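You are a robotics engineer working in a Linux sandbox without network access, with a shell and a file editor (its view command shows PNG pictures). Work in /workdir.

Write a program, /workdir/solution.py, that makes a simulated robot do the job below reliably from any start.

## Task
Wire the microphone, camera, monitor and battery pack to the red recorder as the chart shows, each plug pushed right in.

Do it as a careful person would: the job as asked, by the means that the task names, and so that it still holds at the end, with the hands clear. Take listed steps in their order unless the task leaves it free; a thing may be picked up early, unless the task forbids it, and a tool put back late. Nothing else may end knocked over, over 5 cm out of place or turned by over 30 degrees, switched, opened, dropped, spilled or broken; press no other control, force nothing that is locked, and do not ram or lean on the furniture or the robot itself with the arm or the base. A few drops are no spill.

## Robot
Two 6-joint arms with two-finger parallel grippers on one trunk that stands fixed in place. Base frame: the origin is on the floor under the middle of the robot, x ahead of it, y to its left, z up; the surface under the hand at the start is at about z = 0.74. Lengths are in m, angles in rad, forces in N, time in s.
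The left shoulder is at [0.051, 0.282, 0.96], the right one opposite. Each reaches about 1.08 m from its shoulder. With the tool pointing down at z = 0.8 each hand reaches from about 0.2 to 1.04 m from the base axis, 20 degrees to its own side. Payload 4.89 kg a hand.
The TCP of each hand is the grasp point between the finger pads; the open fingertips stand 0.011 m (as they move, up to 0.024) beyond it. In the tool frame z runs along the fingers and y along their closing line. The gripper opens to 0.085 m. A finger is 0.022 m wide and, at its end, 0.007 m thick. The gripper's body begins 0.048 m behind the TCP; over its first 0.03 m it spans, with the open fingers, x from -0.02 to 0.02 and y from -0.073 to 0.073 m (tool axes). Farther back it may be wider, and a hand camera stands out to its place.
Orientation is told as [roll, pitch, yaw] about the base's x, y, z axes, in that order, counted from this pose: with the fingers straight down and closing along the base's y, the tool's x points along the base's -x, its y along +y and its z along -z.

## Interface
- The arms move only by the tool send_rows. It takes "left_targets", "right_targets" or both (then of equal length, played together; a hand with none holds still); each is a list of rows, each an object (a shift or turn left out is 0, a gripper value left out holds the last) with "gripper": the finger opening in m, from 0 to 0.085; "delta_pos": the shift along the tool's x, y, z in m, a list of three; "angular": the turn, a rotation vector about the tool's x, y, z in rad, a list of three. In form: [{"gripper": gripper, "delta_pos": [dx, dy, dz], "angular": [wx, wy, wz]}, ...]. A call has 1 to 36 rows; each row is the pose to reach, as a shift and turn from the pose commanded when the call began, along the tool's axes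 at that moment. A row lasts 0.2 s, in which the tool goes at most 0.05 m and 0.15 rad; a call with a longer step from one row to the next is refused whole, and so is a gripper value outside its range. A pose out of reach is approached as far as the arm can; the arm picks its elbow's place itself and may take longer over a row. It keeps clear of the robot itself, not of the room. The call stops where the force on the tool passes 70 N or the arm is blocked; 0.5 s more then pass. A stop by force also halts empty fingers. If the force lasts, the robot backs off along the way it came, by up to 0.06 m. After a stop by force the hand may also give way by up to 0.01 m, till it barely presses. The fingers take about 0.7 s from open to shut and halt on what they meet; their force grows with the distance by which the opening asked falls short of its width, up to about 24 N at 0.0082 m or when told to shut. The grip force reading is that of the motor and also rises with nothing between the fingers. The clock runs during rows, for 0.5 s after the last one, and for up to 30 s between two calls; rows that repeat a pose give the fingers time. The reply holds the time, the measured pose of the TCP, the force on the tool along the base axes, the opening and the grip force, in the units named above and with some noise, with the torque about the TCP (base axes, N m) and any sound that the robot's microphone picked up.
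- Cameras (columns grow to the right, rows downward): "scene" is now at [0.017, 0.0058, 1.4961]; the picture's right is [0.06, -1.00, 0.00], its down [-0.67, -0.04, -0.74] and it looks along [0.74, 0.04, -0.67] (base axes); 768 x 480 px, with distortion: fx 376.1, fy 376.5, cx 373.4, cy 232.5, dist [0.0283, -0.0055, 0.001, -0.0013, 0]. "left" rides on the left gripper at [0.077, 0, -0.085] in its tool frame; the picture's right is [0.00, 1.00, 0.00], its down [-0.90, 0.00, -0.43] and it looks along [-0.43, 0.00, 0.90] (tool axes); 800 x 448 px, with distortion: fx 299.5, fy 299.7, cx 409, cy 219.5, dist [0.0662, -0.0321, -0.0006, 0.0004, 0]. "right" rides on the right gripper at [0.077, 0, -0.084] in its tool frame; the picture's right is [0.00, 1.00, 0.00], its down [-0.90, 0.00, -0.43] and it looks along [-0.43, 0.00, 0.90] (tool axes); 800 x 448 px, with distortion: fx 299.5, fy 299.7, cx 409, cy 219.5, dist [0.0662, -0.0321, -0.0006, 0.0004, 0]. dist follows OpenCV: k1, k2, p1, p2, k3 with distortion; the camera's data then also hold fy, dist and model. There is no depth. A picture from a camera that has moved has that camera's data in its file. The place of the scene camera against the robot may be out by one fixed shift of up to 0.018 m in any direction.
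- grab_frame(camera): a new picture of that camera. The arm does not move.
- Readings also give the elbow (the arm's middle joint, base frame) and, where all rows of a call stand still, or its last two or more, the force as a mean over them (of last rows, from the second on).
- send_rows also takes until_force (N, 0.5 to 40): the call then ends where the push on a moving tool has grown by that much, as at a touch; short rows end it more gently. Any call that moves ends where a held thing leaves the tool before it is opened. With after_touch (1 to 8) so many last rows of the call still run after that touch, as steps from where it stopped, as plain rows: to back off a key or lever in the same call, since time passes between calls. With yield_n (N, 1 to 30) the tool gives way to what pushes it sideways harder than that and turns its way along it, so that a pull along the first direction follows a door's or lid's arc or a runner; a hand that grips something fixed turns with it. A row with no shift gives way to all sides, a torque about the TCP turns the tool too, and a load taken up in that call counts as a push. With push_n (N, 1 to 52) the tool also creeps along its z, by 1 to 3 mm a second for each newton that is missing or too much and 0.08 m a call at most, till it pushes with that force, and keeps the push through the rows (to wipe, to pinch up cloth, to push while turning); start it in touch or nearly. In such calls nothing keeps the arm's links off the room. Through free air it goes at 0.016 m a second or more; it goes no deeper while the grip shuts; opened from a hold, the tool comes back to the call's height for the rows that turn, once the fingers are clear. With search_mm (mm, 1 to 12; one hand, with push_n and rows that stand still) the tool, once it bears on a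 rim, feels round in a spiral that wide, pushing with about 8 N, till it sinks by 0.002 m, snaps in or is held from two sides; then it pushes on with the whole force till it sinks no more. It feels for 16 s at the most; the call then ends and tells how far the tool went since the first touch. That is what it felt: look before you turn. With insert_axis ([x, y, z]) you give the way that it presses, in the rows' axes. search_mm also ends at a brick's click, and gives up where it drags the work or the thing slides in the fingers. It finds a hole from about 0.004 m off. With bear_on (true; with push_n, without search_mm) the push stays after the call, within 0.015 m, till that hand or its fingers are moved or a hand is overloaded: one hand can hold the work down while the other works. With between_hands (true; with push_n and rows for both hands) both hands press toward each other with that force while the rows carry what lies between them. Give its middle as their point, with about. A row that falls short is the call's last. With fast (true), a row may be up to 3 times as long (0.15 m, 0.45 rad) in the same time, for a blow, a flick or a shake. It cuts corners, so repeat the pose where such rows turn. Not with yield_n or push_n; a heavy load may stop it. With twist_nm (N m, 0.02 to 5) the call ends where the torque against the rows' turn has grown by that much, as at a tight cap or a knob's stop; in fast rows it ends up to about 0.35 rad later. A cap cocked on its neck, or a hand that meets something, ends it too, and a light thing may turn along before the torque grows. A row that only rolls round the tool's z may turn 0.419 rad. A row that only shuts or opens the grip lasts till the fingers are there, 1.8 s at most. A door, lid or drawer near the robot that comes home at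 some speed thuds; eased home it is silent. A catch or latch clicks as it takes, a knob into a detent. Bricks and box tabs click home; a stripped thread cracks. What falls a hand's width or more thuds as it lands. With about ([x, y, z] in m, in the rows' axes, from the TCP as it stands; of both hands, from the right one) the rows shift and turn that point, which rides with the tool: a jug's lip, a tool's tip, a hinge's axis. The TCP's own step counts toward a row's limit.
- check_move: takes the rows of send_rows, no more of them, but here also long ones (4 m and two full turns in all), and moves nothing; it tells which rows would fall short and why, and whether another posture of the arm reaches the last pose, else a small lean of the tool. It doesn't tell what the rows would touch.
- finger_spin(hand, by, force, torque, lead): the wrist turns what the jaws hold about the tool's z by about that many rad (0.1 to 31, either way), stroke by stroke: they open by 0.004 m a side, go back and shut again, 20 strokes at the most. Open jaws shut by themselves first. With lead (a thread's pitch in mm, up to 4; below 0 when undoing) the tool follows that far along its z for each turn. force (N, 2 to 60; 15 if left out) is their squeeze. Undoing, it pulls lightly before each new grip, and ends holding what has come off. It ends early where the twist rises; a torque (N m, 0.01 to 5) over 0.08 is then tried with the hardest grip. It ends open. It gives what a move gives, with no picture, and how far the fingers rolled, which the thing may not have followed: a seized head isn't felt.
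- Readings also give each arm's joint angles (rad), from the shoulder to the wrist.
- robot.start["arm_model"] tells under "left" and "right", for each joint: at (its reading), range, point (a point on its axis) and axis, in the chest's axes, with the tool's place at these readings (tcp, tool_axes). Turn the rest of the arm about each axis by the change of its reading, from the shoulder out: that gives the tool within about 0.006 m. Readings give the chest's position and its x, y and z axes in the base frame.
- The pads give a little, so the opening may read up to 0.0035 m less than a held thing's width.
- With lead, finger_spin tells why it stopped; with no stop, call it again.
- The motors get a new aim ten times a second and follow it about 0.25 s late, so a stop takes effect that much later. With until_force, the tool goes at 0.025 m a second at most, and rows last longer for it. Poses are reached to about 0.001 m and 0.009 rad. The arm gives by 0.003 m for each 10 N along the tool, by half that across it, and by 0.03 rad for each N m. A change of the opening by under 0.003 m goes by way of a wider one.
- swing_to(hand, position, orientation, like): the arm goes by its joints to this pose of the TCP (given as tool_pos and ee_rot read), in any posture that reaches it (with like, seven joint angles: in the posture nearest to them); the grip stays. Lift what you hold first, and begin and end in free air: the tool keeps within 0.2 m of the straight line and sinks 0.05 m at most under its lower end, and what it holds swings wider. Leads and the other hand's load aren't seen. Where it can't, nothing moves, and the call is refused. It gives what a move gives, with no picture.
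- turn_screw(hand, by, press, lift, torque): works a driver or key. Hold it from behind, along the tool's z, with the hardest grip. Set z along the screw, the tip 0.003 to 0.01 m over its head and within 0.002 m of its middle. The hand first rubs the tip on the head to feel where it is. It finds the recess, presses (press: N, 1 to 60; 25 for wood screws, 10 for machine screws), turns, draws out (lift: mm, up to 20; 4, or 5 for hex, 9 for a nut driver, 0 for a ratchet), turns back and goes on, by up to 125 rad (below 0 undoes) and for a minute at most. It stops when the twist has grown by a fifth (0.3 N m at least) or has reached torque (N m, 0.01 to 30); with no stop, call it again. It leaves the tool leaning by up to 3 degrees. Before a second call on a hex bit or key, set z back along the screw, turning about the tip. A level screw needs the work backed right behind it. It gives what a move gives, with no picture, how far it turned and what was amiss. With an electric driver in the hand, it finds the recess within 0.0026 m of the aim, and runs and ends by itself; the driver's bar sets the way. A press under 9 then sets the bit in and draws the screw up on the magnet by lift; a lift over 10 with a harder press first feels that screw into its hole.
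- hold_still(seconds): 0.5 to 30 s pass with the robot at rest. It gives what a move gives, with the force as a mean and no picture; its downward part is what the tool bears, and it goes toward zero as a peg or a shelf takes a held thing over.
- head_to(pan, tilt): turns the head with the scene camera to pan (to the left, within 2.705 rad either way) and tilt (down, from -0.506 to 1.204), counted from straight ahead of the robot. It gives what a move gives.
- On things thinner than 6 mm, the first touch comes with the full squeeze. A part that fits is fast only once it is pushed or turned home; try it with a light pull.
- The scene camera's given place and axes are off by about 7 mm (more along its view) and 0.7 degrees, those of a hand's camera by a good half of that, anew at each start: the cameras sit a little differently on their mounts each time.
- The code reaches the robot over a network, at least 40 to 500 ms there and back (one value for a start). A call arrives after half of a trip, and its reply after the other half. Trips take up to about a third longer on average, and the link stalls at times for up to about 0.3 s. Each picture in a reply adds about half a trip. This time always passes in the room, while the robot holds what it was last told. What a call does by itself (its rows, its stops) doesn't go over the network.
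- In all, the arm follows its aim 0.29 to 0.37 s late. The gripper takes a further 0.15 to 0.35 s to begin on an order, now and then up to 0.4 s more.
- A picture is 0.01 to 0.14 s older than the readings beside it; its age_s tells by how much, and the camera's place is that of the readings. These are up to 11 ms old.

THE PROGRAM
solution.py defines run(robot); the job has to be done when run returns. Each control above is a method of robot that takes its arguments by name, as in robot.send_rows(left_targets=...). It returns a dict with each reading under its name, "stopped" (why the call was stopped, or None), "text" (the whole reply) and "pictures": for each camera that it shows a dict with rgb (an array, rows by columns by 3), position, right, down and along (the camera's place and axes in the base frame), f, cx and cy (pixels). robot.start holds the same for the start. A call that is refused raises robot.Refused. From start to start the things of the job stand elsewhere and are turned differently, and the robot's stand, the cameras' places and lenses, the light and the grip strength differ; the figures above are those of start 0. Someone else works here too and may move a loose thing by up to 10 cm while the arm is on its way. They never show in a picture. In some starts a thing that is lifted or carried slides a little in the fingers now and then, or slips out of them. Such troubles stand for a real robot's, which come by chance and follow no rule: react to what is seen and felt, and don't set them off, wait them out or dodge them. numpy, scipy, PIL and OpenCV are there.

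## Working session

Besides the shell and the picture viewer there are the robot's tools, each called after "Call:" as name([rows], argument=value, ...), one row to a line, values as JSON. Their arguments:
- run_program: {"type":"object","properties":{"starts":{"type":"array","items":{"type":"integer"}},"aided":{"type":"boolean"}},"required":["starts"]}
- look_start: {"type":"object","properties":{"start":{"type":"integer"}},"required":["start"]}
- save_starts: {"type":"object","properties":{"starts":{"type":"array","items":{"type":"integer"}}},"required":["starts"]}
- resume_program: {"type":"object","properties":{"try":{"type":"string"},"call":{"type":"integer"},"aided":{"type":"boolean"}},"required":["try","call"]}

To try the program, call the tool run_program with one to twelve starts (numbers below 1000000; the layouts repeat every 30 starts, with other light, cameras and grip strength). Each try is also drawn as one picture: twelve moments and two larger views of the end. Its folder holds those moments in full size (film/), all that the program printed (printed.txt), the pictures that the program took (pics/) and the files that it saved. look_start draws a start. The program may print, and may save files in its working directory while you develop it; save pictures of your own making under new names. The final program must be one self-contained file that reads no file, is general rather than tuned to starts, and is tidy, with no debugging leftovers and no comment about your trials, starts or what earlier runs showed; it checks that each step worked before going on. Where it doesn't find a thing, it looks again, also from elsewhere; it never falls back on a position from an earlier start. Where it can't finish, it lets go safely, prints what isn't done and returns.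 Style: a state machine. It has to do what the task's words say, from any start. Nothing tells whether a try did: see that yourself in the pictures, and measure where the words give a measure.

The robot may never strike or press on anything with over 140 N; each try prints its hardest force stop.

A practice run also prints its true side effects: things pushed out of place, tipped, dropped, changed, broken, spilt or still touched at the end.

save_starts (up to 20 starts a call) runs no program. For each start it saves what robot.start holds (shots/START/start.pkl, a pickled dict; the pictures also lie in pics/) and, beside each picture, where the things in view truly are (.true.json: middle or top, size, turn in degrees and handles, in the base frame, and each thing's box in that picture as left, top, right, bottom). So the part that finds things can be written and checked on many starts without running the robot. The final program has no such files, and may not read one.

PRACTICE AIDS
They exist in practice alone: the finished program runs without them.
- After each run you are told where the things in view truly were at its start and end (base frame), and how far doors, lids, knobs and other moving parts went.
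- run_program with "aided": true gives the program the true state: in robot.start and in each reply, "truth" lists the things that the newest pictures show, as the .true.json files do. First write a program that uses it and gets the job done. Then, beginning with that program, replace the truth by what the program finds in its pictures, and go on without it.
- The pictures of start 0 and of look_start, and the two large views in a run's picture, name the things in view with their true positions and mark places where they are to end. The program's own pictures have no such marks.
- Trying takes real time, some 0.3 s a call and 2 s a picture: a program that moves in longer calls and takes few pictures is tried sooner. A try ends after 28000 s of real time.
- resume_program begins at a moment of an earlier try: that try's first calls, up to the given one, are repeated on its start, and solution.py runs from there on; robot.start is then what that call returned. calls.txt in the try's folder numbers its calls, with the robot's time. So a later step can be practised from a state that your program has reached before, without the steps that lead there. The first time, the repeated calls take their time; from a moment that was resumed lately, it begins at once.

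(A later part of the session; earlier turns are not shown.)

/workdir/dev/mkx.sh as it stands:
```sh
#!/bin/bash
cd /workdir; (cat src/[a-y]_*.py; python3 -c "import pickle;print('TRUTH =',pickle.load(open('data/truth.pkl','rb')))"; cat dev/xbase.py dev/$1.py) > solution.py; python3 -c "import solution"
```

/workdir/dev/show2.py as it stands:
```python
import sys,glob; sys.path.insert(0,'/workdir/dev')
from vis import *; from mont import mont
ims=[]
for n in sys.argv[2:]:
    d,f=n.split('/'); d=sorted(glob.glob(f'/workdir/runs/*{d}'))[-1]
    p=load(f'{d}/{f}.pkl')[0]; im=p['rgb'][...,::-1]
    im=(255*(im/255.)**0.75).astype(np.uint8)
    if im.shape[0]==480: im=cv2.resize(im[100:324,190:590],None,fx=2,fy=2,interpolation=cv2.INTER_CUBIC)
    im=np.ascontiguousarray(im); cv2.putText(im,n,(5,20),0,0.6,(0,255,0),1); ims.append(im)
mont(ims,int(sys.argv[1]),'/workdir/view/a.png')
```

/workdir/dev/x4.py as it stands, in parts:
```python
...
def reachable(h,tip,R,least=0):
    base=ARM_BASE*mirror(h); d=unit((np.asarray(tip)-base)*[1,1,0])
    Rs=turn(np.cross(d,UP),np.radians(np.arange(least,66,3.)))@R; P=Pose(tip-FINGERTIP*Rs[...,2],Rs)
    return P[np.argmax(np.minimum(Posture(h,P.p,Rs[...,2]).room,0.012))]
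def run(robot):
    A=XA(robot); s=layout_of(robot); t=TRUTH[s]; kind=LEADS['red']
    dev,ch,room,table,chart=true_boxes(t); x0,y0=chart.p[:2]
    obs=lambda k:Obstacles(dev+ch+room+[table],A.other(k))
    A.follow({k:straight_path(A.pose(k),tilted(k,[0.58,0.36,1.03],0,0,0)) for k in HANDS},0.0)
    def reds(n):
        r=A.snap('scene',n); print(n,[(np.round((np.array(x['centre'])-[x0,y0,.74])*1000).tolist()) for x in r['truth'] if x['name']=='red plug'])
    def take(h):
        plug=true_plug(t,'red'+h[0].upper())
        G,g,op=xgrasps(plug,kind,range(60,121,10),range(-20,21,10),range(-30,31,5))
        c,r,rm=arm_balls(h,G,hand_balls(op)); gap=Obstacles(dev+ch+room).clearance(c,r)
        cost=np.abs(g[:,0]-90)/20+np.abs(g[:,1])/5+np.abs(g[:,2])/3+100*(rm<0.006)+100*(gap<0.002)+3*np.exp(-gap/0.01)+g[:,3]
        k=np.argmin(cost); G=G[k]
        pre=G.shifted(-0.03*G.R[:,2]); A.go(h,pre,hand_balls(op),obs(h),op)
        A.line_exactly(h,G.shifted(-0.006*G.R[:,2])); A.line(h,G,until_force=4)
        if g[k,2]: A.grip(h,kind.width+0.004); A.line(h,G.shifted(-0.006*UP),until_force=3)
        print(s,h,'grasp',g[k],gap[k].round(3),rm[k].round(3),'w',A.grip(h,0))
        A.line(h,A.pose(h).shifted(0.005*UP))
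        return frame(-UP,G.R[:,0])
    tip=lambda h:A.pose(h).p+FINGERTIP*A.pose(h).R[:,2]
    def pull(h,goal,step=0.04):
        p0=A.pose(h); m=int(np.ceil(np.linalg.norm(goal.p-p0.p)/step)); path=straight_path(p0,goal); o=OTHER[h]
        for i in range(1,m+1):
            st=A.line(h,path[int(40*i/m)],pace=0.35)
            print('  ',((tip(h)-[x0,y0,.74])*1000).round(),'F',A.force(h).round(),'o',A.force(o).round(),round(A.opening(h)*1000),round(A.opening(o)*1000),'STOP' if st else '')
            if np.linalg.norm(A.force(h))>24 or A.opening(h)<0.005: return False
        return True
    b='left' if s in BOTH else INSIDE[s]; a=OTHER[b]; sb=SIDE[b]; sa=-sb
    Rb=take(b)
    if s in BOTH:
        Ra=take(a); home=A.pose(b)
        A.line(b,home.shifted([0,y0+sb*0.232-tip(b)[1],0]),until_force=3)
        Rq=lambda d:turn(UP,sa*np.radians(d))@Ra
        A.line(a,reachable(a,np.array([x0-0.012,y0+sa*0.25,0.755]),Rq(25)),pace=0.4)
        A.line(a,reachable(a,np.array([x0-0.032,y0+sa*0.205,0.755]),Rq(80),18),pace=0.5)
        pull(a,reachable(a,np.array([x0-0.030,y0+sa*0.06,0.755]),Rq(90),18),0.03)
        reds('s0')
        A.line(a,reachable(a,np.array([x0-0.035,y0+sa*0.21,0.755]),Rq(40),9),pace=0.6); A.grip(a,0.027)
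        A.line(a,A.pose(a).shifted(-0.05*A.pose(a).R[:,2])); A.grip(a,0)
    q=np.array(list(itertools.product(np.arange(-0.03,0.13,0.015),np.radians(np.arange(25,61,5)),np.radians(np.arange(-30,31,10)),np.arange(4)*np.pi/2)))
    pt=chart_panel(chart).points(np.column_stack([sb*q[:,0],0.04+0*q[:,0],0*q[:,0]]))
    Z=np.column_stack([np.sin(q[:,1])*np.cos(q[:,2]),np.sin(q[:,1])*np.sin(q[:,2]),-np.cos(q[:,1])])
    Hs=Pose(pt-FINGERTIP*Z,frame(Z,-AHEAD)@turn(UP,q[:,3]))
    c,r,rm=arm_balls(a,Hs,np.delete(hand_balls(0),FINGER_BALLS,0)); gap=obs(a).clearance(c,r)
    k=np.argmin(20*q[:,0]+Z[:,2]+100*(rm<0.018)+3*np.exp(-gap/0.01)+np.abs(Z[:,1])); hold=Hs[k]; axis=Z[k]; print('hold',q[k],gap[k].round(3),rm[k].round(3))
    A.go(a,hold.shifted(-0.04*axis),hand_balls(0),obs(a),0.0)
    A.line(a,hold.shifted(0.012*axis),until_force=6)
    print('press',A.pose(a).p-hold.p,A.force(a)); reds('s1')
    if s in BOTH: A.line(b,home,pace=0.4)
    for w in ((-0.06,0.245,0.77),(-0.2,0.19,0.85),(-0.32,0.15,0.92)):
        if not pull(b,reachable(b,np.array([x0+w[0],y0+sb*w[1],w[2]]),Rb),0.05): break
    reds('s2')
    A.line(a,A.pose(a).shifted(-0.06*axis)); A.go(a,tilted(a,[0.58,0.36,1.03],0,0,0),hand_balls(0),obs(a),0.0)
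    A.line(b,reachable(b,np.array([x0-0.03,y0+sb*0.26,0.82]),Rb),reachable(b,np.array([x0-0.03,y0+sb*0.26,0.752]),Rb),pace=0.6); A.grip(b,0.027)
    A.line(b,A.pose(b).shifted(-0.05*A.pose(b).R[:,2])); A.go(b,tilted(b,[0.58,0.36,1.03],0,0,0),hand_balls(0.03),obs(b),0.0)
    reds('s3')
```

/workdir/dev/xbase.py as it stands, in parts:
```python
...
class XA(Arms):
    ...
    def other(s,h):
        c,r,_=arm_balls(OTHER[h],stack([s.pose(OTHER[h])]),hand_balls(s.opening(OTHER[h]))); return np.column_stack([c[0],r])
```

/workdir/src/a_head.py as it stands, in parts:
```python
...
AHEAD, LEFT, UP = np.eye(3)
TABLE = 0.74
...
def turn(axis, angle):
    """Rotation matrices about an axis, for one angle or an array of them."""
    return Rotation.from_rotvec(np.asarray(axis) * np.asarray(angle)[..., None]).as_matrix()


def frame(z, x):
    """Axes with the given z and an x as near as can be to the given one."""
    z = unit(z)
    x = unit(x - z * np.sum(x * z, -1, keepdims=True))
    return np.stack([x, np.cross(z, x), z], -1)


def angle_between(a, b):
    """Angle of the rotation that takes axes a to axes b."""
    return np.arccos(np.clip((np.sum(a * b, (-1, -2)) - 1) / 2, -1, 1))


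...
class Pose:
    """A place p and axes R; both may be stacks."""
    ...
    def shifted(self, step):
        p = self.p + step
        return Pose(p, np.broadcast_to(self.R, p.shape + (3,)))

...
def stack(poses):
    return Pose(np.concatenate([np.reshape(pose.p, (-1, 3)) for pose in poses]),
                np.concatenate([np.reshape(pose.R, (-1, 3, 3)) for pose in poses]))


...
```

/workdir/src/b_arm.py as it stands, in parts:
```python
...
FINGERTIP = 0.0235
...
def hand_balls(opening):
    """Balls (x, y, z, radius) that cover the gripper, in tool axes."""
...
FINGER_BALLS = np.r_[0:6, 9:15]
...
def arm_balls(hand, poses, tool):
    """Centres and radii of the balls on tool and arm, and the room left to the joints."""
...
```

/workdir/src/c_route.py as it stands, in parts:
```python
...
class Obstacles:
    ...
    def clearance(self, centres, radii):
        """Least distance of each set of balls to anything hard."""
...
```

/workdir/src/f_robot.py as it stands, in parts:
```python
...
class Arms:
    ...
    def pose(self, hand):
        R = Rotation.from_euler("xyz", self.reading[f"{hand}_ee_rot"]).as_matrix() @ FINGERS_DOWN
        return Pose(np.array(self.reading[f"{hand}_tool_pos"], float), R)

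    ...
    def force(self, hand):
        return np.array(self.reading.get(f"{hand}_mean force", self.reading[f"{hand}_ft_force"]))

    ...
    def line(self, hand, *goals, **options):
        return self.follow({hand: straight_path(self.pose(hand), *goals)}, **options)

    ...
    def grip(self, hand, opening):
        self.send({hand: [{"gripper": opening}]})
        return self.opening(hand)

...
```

Call:
run_program(starts=[17,2,9], aided=true)

```text
start 17: the program ran to its end; ended at 23 s after 11 calls; force stops 0; side effects: filming chart is still touched; picture: runs/018_start17/film.png
truly, at the start (base frame, m): red lead middle [1.017, -0.058, 0.746]; red plug middle [1.012, 0.203, 0.746], turned 1.0 degrees; red plug middle [1.02, -0.319, 0.746], turned 1.0 degrees; blue lead middle [0.87, -0.075, 0.743]; blue plug middle [0.87, 0.147, 0.746], turned 0.0 degrees; blue plug middle [0.87, -0.297, 0.746], turned 0.0 degrees; white lead middle [0.905, -0.055, 0.743]; white plug middle [0.905, 0.173, 0.746], turned 0.0 degrees; white plug middle [0.905, -0.283, 0.746], turned 0.0 degrees; yellow lead middle [0.94, -0.065, 0.743]; yellow plug middle [0.94, 0.192, 0.746], turned 0.0 degrees; yellow plug middle [0.94, -0.322, 0.746], turned 0.0 degrees; battery pack middle [0.727, -0.31, 0.771], turned -114.0 degrees; camera middle [0.768, 0.24, 0.781], turned -100.0 degrees; monitor middle [0.912, -0.438, 0.795], turned -75.0 degrees; recorder middle [0.772, -0.056, 0.767], turned -85.0 degrees
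truly, at the end (base frame, m): red lead middle [1.024, -0.058, 0.771]; red plug middle [1.013, 0.199, 0.752], turned -1.0 degrees; red plug middle [1.022, -0.314, 0.753], turned 0.0 degrees; blue lead middle [0.87, -0.075, 0.743]; white lead middle [0.905, -0.055, 0.743]; white plug middle [0.905, 0.173, 0.746], turned 0.0 degrees; white plug middle [0.905, -0.283, 0.746], turned 0.0 degrees; yellow lead middle [0.94, -0.065, 0.743]; yellow plug middle [0.94, 0.192, 0.746], turned 0.0 degrees; yellow plug middle [0.94, -0.322, 0.746], turned 0.0 degrees; wiring chart middle [1.124, -0.064, 0.885], turned -90.0 degrees; recorder middle [0.772, -0.056, 0.767], turned -85.0 degrees; camera middle [0.768, 0.24, 0.781], turned -100.0 degrees; microphone middle [0.935, 0.316, 0.82], turned -72.0 degrees; monitor middle [0.912, -0.438, 0.795], turned -75.0 degrees
touch [ 0.011 -0.     0.007] [-1.7  0.1  2.7]
cam z 0.7992742552441721
press [ 0.01  -0.001  0.006] [-13.8   -2.38   2.39]
up [ 0.014 -0.001  0.018] [-12.52  -1.48   2.73]
up [ 0.019 -0.001  0.03 ] [-11.31  -1.04   1.99]

start 2: the program ran to its end; ended at 23 s after 11 calls; force stops 0; side effects: filming chart is still touched; picture: runs/018_start2/film.png
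truly, at the start (base frame, m): red lead middle [0.969, -0.114, 0.745]; red plug middle [0.942, 0.143, 0.746], turned -1.0 degrees; red plug middle [0.993, -0.373, 0.746], turned 5.0 degrees; blue lead middle [0.814, -0.131, 0.743]; blue plug middle [0.817, 0.092, 0.746], turned -1.0 degrees; blue plug middle [0.81, -0.353, 0.746], turned -1.0 degrees; white lead middle [0.855, -0.105, 0.743]; white plug middle [0.855, 0.123, 0.746], turned 0.0 degrees; white plug middle [0.855, -0.333, 0.746], turned 0.0 degrees; yellow lead middle [0.887, -0.13, 0.743]; yellow plug middle [0.889, 0.128, 0.746], turned 0.0 degrees; yellow plug middle [0.887, -0.387, 0.746], turned 0.0 degrees; camera middle [0.706, 0.127, 0.781], turned -115.0 degrees; battery pack middle [0.727, -0.373, 0.771], turned -85.0 degrees; thumb nut middle [0.715, 0.38, 0.753], turned -90.0 degrees; microphone middle [0.86, 0.257, 0.82], turned -98.0 degrees
truly, at the end (base frame, m): red lead middle [0.976, -0.114, 0.769]; red plug middle [0.938, 0.138, 0.75], turned 2.0 degrees; red plug middle [0.996, -0.369, 0.752], turned 0.0 degrees; blue lead middle [0.814, -0.131, 0.743]; blue plug middle [0.817, 0.092, 0.746], turned -1.0 degrees; blue plug middle [0.81, -0.353, 0.746], turned -1.0 degrees; white lead middle [0.855, -0.105, 0.743]; white plug middle [0.855, -0.333, 0.746], turned 0.0 degrees; yellow lead middle [0.887, -0.13, 0.743]; yellow plug middle [0.889, 0.128, 0.746], turned 0.0 degrees; yellow plug middle [0.887, -0.387, 0.746], turned 0.0 degrees; wiring chart middle [1.074, -0.114, 0.885], turned -90.0 degrees; recorder middle [0.736, -0.125, 0.767], turned -87.0 degrees; camera middle [0.706, 0.127, 0.781], turned -115.0 degrees; microphone middle [0.86, 0.257, 0.82], turned -98.0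 degrees; battery pack middle [0.727, -0.373, 0.771], turned -85.0 degrees
touch [ 0.011 -0.002  0.009] [-1.9 -0.5  3.5]
cam z 0.8160274154713312
press [ 0.011 -0.002  0.008] [-12.94  -2.34   2.47]
up [ 0.015 -0.002  0.02 ] [-13.13  -0.82   2.74]
up [ 0.02  -0.002  0.032] [-12.29  -0.47   2.93]

start 9: the program ran to its end; ended at 24 s after 11 calls; force stops 0; side effects: filming chart is still touched; picture: runs/018_start9/film.png
truly, at the start (base frame, m): red lead middle [0.959, -0.006, 0.746]; red plug middle [0.941, 0.254, 0.746], turned 4.0 degrees; red plug middle [0.974, -0.266, 0.747], turned 4.0 degrees; blue lead middle [0.82, 0.034, 0.743]; blue plug middle [0.822, 0.256, 0.746], turned 0.0 degrees; blue plug middle [0.818, -0.189, 0.746], turned -1.0 degrees; white lead middle [0.855, -0.005, 0.743]; white plug middle [0.855, 0.223, 0.746], turned 0.0 degrees; white plug middle [0.855, -0.233, 0.746], turned 0.0 degrees; yellow lead middle [0.89, -0.015, 0.743]; yellow plug middle [0.89, 0.242, 0.746], turned 0.0 degrees; yellow plug middle [0.89, -0.272, 0.746], turned 0.0 degrees; battery pack middle [0.682, -0.198, 0.771], turned -98.0 degrees; camera middle [0.679, 0.236, 0.781], turned -112.0 degrees; monitor middle [0.877, -0.387, 0.795], turned -81.0 degrees; recorder middle [0.727, -0.023, 0.767], turned -96.0 degrees
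truly, at the end (base frame, m): red lead middle [0.978, -0.003, 0.771]; red plug middle [0.964, 0.252, 0.753], turned 3.0 degrees; red plug middle [0.981, -0.258, 0.752], turned -7.0 degrees; blue lead middle [0.82, 0.034, 0.743]; blue plug middle [0.818, -0.189, 0.746], turned -1.0 degrees; white lead middle [0.855, -0.005, 0.743]; white plug middle [0.855, 0.223, 0.746], turned 0.0 degrees; white plug middle [0.855, -0.233, 0.746], turned 0.0 degrees; yellow lead middle [0.89, -0.015, 0.743]; yellow plug middle [0.89, 0.242, 0.746], turned 0.0 degrees; yellow plug middle [0.89, -0.272, 0.746], turned 0.0 degrees; wiring chart middle [1.074, -0.002, 0.885], turned -90.0 degrees; recorder middle [0.727, -0.023, 0.767], turned -96.0 degrees; microphone middle [0.865, 0.351, 0.82], turned -103.0 degrees; camera middle [0.679, 0.236, 0.781], turned -112.0 degrees; battery pack middle [0.682, -0.198, 0.771], turned -98.0 degrees
touch [ 0.017 -0.     0.003] [-0.9  0.   0.4]
cam z 0.8160274154713312
press [ 0.018 -0.     0.004] [-13.74  -2.27   2.06]
up [ 0.022 -0.     0.016] [-13.71  -1.53   2.71]
up [0.026 0.    0.027] [-11.95  -1.07   2.37]
```

```bash
cd /workdir; python3 dev/show2.py 2 018_start17/a0 018_start17/a2 018_start2/a0 018_start2/a2 018_start9/a0 018_start9/a2 && echo ok
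```

```text
ok
```

View /workdir/view/a.png

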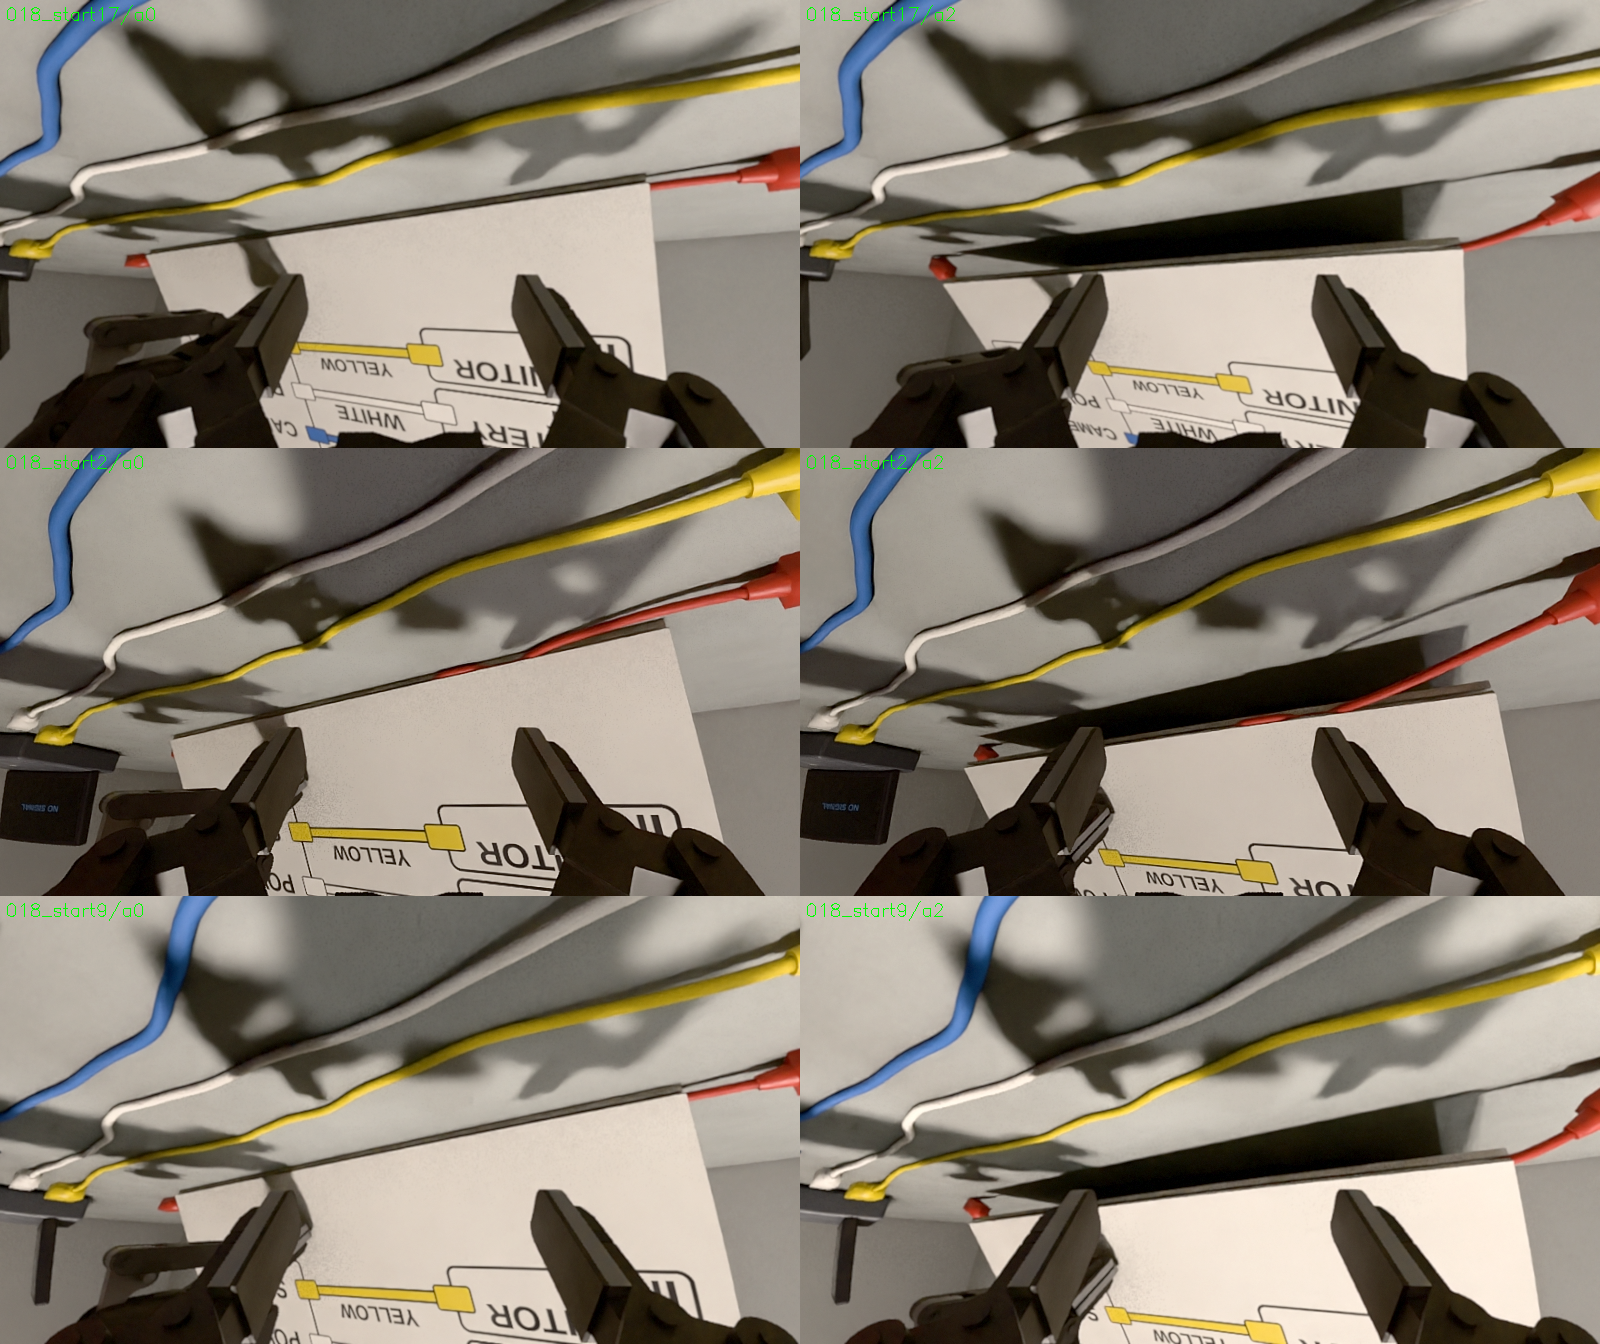

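```bash
cd /workdir; python3 - <<'P'
s=open('dev/x4.py').read()
s=s.replace("    def take(h):","    def take(h,pitch=90):")
s=s.replace("cost=np.abs(g[:,0]-90)/20","cost=np.abs(g[:,0]-pitch)/20")
s=s.replace("100*(rm<0.006)","100*(rm<0.004)")
s=s.replace("""        print(s,h,'grasp',g[k],gap[k].round(3),rm[k].round(3),'w',A.grip(h,0))
        A.line(h,A.pose(h).shifted(0.005*UP))
        return frame(-UP,G.R[:,0])""","""        w=A.grip(h,0); ws=[w]
        for _ in range(2):
            if w<0.0136: break
            A.grip(h,0.0165); A.line(h,A.pose(h).shifted(0.005*G.R[:,2]),until_force=5); w=A.grip(h,0); ws.append(w)
        print(s,h,'grasp',g[k],gap[k].round(3),rm[k].round(3),'w',ws)
        A.line(h,A.pose(h).shifted(0.001*UP))
        return plug.R@turn(LEFT,-np.radians(g[k,0]))@turn(UP,g[k,3]*np.pi)""")
i=s.index("        Ra=take(a)"); j=s.index("        reds('s0')")
s=s[:i]+"""        Ra=take(a,110); home=A.pose(b)
        A.line(b,home.shifted([0,y0+sb*0.232-tip(b)[1],0]),until_force=3)
        Rq=lambda d:turn(UP,sa*np.radians(d))@Ra
        for x,y,z,d in ((-0.015,0.25,0,25),(-0.038,0.225,0,70),(-0.040,0.195,0,105),(-0.036,0.16,0,125),(-0.034,0.12,0.01,135),(-0.034,0.07,0.01,135)):
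            if not pull(a,low(reachable(a,np.array([x0+x,y0+sa*y,0.748]),Rq(d)),z)): break
"""+s[j:]
s=s.replace("def run(robot):","""def low(P,z):
    return P.shifted(UP*(TABLE+z+0.002+0.011*abs(P.R[2,0])+0.0135*abs(P.R[2,1])-(P.p+FINGERTIP*P.R[:,2])[2]))
def run(robot):""")
s=s.replace("reachable(a,np.array([x0-0.035,y0+sa*0.21,0.755]),Rq(40),9)","low(reachable(a,np.array([x0-0.035,y0+sa*0.21,0.755]),Rq(40)),0.004)")
i=s.index("    for w in ((-0.06"); j=s.index("    reds('s2')")
s=s[:i]+"""    for x,y,z,d in ((-0.02,0.25,0,15),(-0.05,0.235,0,45),(-0.07,0.20,0.004,70),(-0.11,0.14,0.03,80),(-0.16,0.07,0.07,80),(-0.24,0.01,0.09,80),(-0.32,-0.05,0.10,80),(-0.40,-0.11,0.10,80)):
        P=low(reachable(b,np.array([x0+x,y0+sb*y,0.748+z]),turn(AHEAD,-sb*min(z*7,0.6))@turn(UP,sb*np.radians(d))@Rb),z)
        c,r,rm=arm_balls(b,stack([P]),hand_balls(0.013)); g=Obstacles(dev,A.other(b)).clearance(c,r)[0]
        if g<0.01 or rm[0]<0.003: print('gap',x,g,rm)
        if not pull(b,P,0.06): break
"""+s[j:]
s=s.replace("np.linalg.norm(A.force(h))>24","np.linalg.norm(A.force(h))>32")
s=s.replace("A.line(b,reachable(b,np.array([x0-0.03,y0+sb*0.26,0.82]),Rb),reachable(b,np.array([x0-0.03,y0+sb*0.26,0.752]),Rb),pace=0.6)","A.line(b,reachable(b,np.array([x0-0.15,y0+sb*0.15,0.88]),Rb),reachable(b,np.array([x0-0.025,y0+sb*0.27,0.80]),Rb),low(reachable(b,np.array([x0-0.025,y0+sb*0.27,0.752]),Rb),0),pace=0.6)")
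s=s.replace("+np.abs(Z[:,1]))","+np.abs(Z[:,1]-0.3*sb))")
open('dev/x6.py','w').write(s)
P
dev/mkx.sh x6; python3 dev/fake.py 9 17 23 11 2 16 2>&1 | grep -v '^   \|^s[0-9]\|^press' | tail -40
```

```text
9 left grasp [90.  0.  0.  1.] 0.017 0.025 w [0.013]
9 right grasp [100.   0.   5.   0.] 0.014 0.021 w [0.013]
hold [-0.03   0.698  0.349  0.   ] 0.023 0.068
gap -0.07 0.0613771015527652 [-0.008]
gap -0.11 0.05710236550777581 [-0.024]
gap -0.16 0.02429797219740198 [-0.022]
gap -0.24 0.01496108828131941 [-0.013]
gap -0.32 0.021773188240671416 [0.002]
sim 98.5 cpu 8.964102506637573
17 left grasp [ 90.   0. -15.   1.] 0.038 0.009 w [0.013]
17 right grasp [100.   0.  10.   0.] 0.01 0.004 w [0.013]
hold [-0.03   0.698  0.349  0.   ] 0.023 0.04
gap -0.07 0.07421712751632352 [-0.009]
gap -0.11 0.05861101839582871 [-0.023]
gap -0.16 0.02957083266235656 [-0.02]
gap -0.24 0.006943027638035282 [-0.01]
gap -0.32 0.015153750369523964 [0.002]
sim 100.60000000000001 cpu 8.484148502349854
23 left grasp [100.   0. -10.   0.] 0.022 0.006 w [0.013]
23 right grasp [100.   0.   5.   1.] 0.018 0.02 w [0.013]
hold [-0.03   0.698  0.349  0.   ] 0.023 0.045
gap -0.02 0.0062056024512726245 [0.023]
sim 101.60000000000001 cpu 8.931989669799805
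11 left grasp [100.   0. -25.   0.] 0.016 0.011 w [0.013]
11 right grasp [110.   0.  30.   0.] 0.036 0.006 w [0.013]
hold [0.    0.873 0.524 0.   ] 0.02 0.019
gap -0.02 -0.013915456883419124 [0.019]
NO ROUTE left [0.58 0.36 1.03]
Traceback (most recent call last):
  File "/workdir/dev/fake.py", line 24, in <module>
  File "/workdir/solution.py", line 572, in run
  File "/workdir/solution.py", line 499, in go
solution.Trouble: no route
```

```bash
cd /workdir; python3 - <<'P'
s=open('dev/x6.py').read()
s=s.replace("def run(robot):","""LE=np.radians(np.array(list(itertools.product(range(-48,49,6),range(-48,49,6),range(-90,91,15))),float))
def orient(h,tip,R,obstacles,last,z):
    Rs=Rotation.from_rotvec(LE*[1,1,0]).as_matrix()@turn(UP,LE[:,2])@R
    tips=np.tile([*tip,0.],(len(Rs),1)); tips[:,2]=TABLE+z+0.002+0.011*np.abs(Rs[:,2,0])+0.0135*np.abs(Rs[:,2,1])
    P=Pose(tips-FINGERTIP*Rs[...,2],Rs); c,r,rm=arm_balls(h,P,np.delete(hand_balls(0.013),FINGER_BALLS,0)); gap=obstacles.clearance(c,r)
    cost=3*np.hypot(LE[:,0],LE[:,1])+np.abs(LE[:,2])+0.5*angle_between(Rs,last.R)+np.exp(np.minimum(-(gap-0.008)/0.006,8))+np.exp(np.minimum(-(rm-0.004)/0.002,8))
    k=np.argmin(cost)
    if gap[k]<0.005 or rm[k]<0.003: print('tight',tip,gap[k],rm[k])
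    return P[k]
def run(robot):""")
s=s.replace("low(reachable(a,np.array([x0+x,y0+sa*y,0.748]),Rq(d)),z)","orient(a,[x0+x,y0+sa*y],Rq(d),obs(a),A.pose(a),z)")
s=s.replace("low(reachable(a,np.array([x0-0.035,y0+sa*0.21,0.755]),Rq(40)),0.004)","orient(a,[x0-0.035,y0+sa*0.2],Rq(40),obs(a),A.pose(a),0.004)")
i=s.index("        P=low(reachable(b"); j=s.index("        if not pull(b,P")
s=s[:i]+"        P=orient(b,[x0+x,y0+sb*y],turn(UP,sb*np.radians(d))@Rb,obs(b),A.pose(b),z)\n"+s[j:]
i=s.index("A.line(b,reachable(b,np.array([x0-0.15"); j=s.index(",pace=0.6); A.grip(b,0.027)")
s=s[:i]+"A.line(b,*[orient(b,[x0+x,y0+sb*y],Rb,obs(b),A.pose(b),z) for x,y,z in ((-0.15,0.15,0.14),(-0.025,0.27,0.05),(-0.025,0.27,0))]"+s[j:]
s=s.replace("+g[:,3]\n","+2*g[:,3]\n")
open('dev/x6.py','w').write(s)
P
dev/mkx.sh x6; python3 dev/fake.py 9 17 23 11 2 16 2>&1 | grep -v '^   \|^s[0-9]\|^press' | tail -40
```

```text
9 left grasp [80.  0.  0.  0.] 0.006 0.012 w [0.013]
9 right grasp [100.   0.   5.   0.] 0.014 0.021 w [0.013]
hold [-0.03   0.698  0.349  0.   ] 0.023 0.068
sim 103.79999999999998 cpu 19.489136695861816
17 left grasp [ 90.   0. -15.   0.] 0.004 0.009 w [0.013]
17 right grasp [100.   0.  10.   0.] 0.01 0.004 w [0.013]
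hold [-0.03   0.698  0.349  0.   ] 0.023 0.04
sim 103.1 cpu 17.96412467956543
23 left grasp [100.   0. -10.   0.] 0.022 0.006 w [0.013]
23 right grasp [80.  0.  5.  0.] 0.017 0.01 w [0.013]
hold [-0.03   0.698  0.349  0.   ] 0.023 0.045
sim 104.19999999999999 cpu 21.303043127059937
11 left grasp [100.   0. -25.   0.] 0.016 0.011 w [0.013]
11 right grasp [110.   0.  30.   0.] 0.036 0.006 w [0.013]
hold [0.    0.873 0.524 0.   ] 0.02 0.019
sim 104.90000000000003 cpu 20.518303155899048
2 right grasp [90.  0.  5.  0.] 0.016 0.011 w [0.013]
hold [-0.015  0.785 -0.524  0.   ] 0.02 0.019
sim 61.400000000000006 cpu 12.90554666519165
16 right grasp [90.  0.  5.  0.] 0.02 0.015 w [0.013]
hold [-0.03   0.698 -0.349  0.   ] 0.023 0.049
sim 62.10000000000001 cpu 14.045607328414917
```

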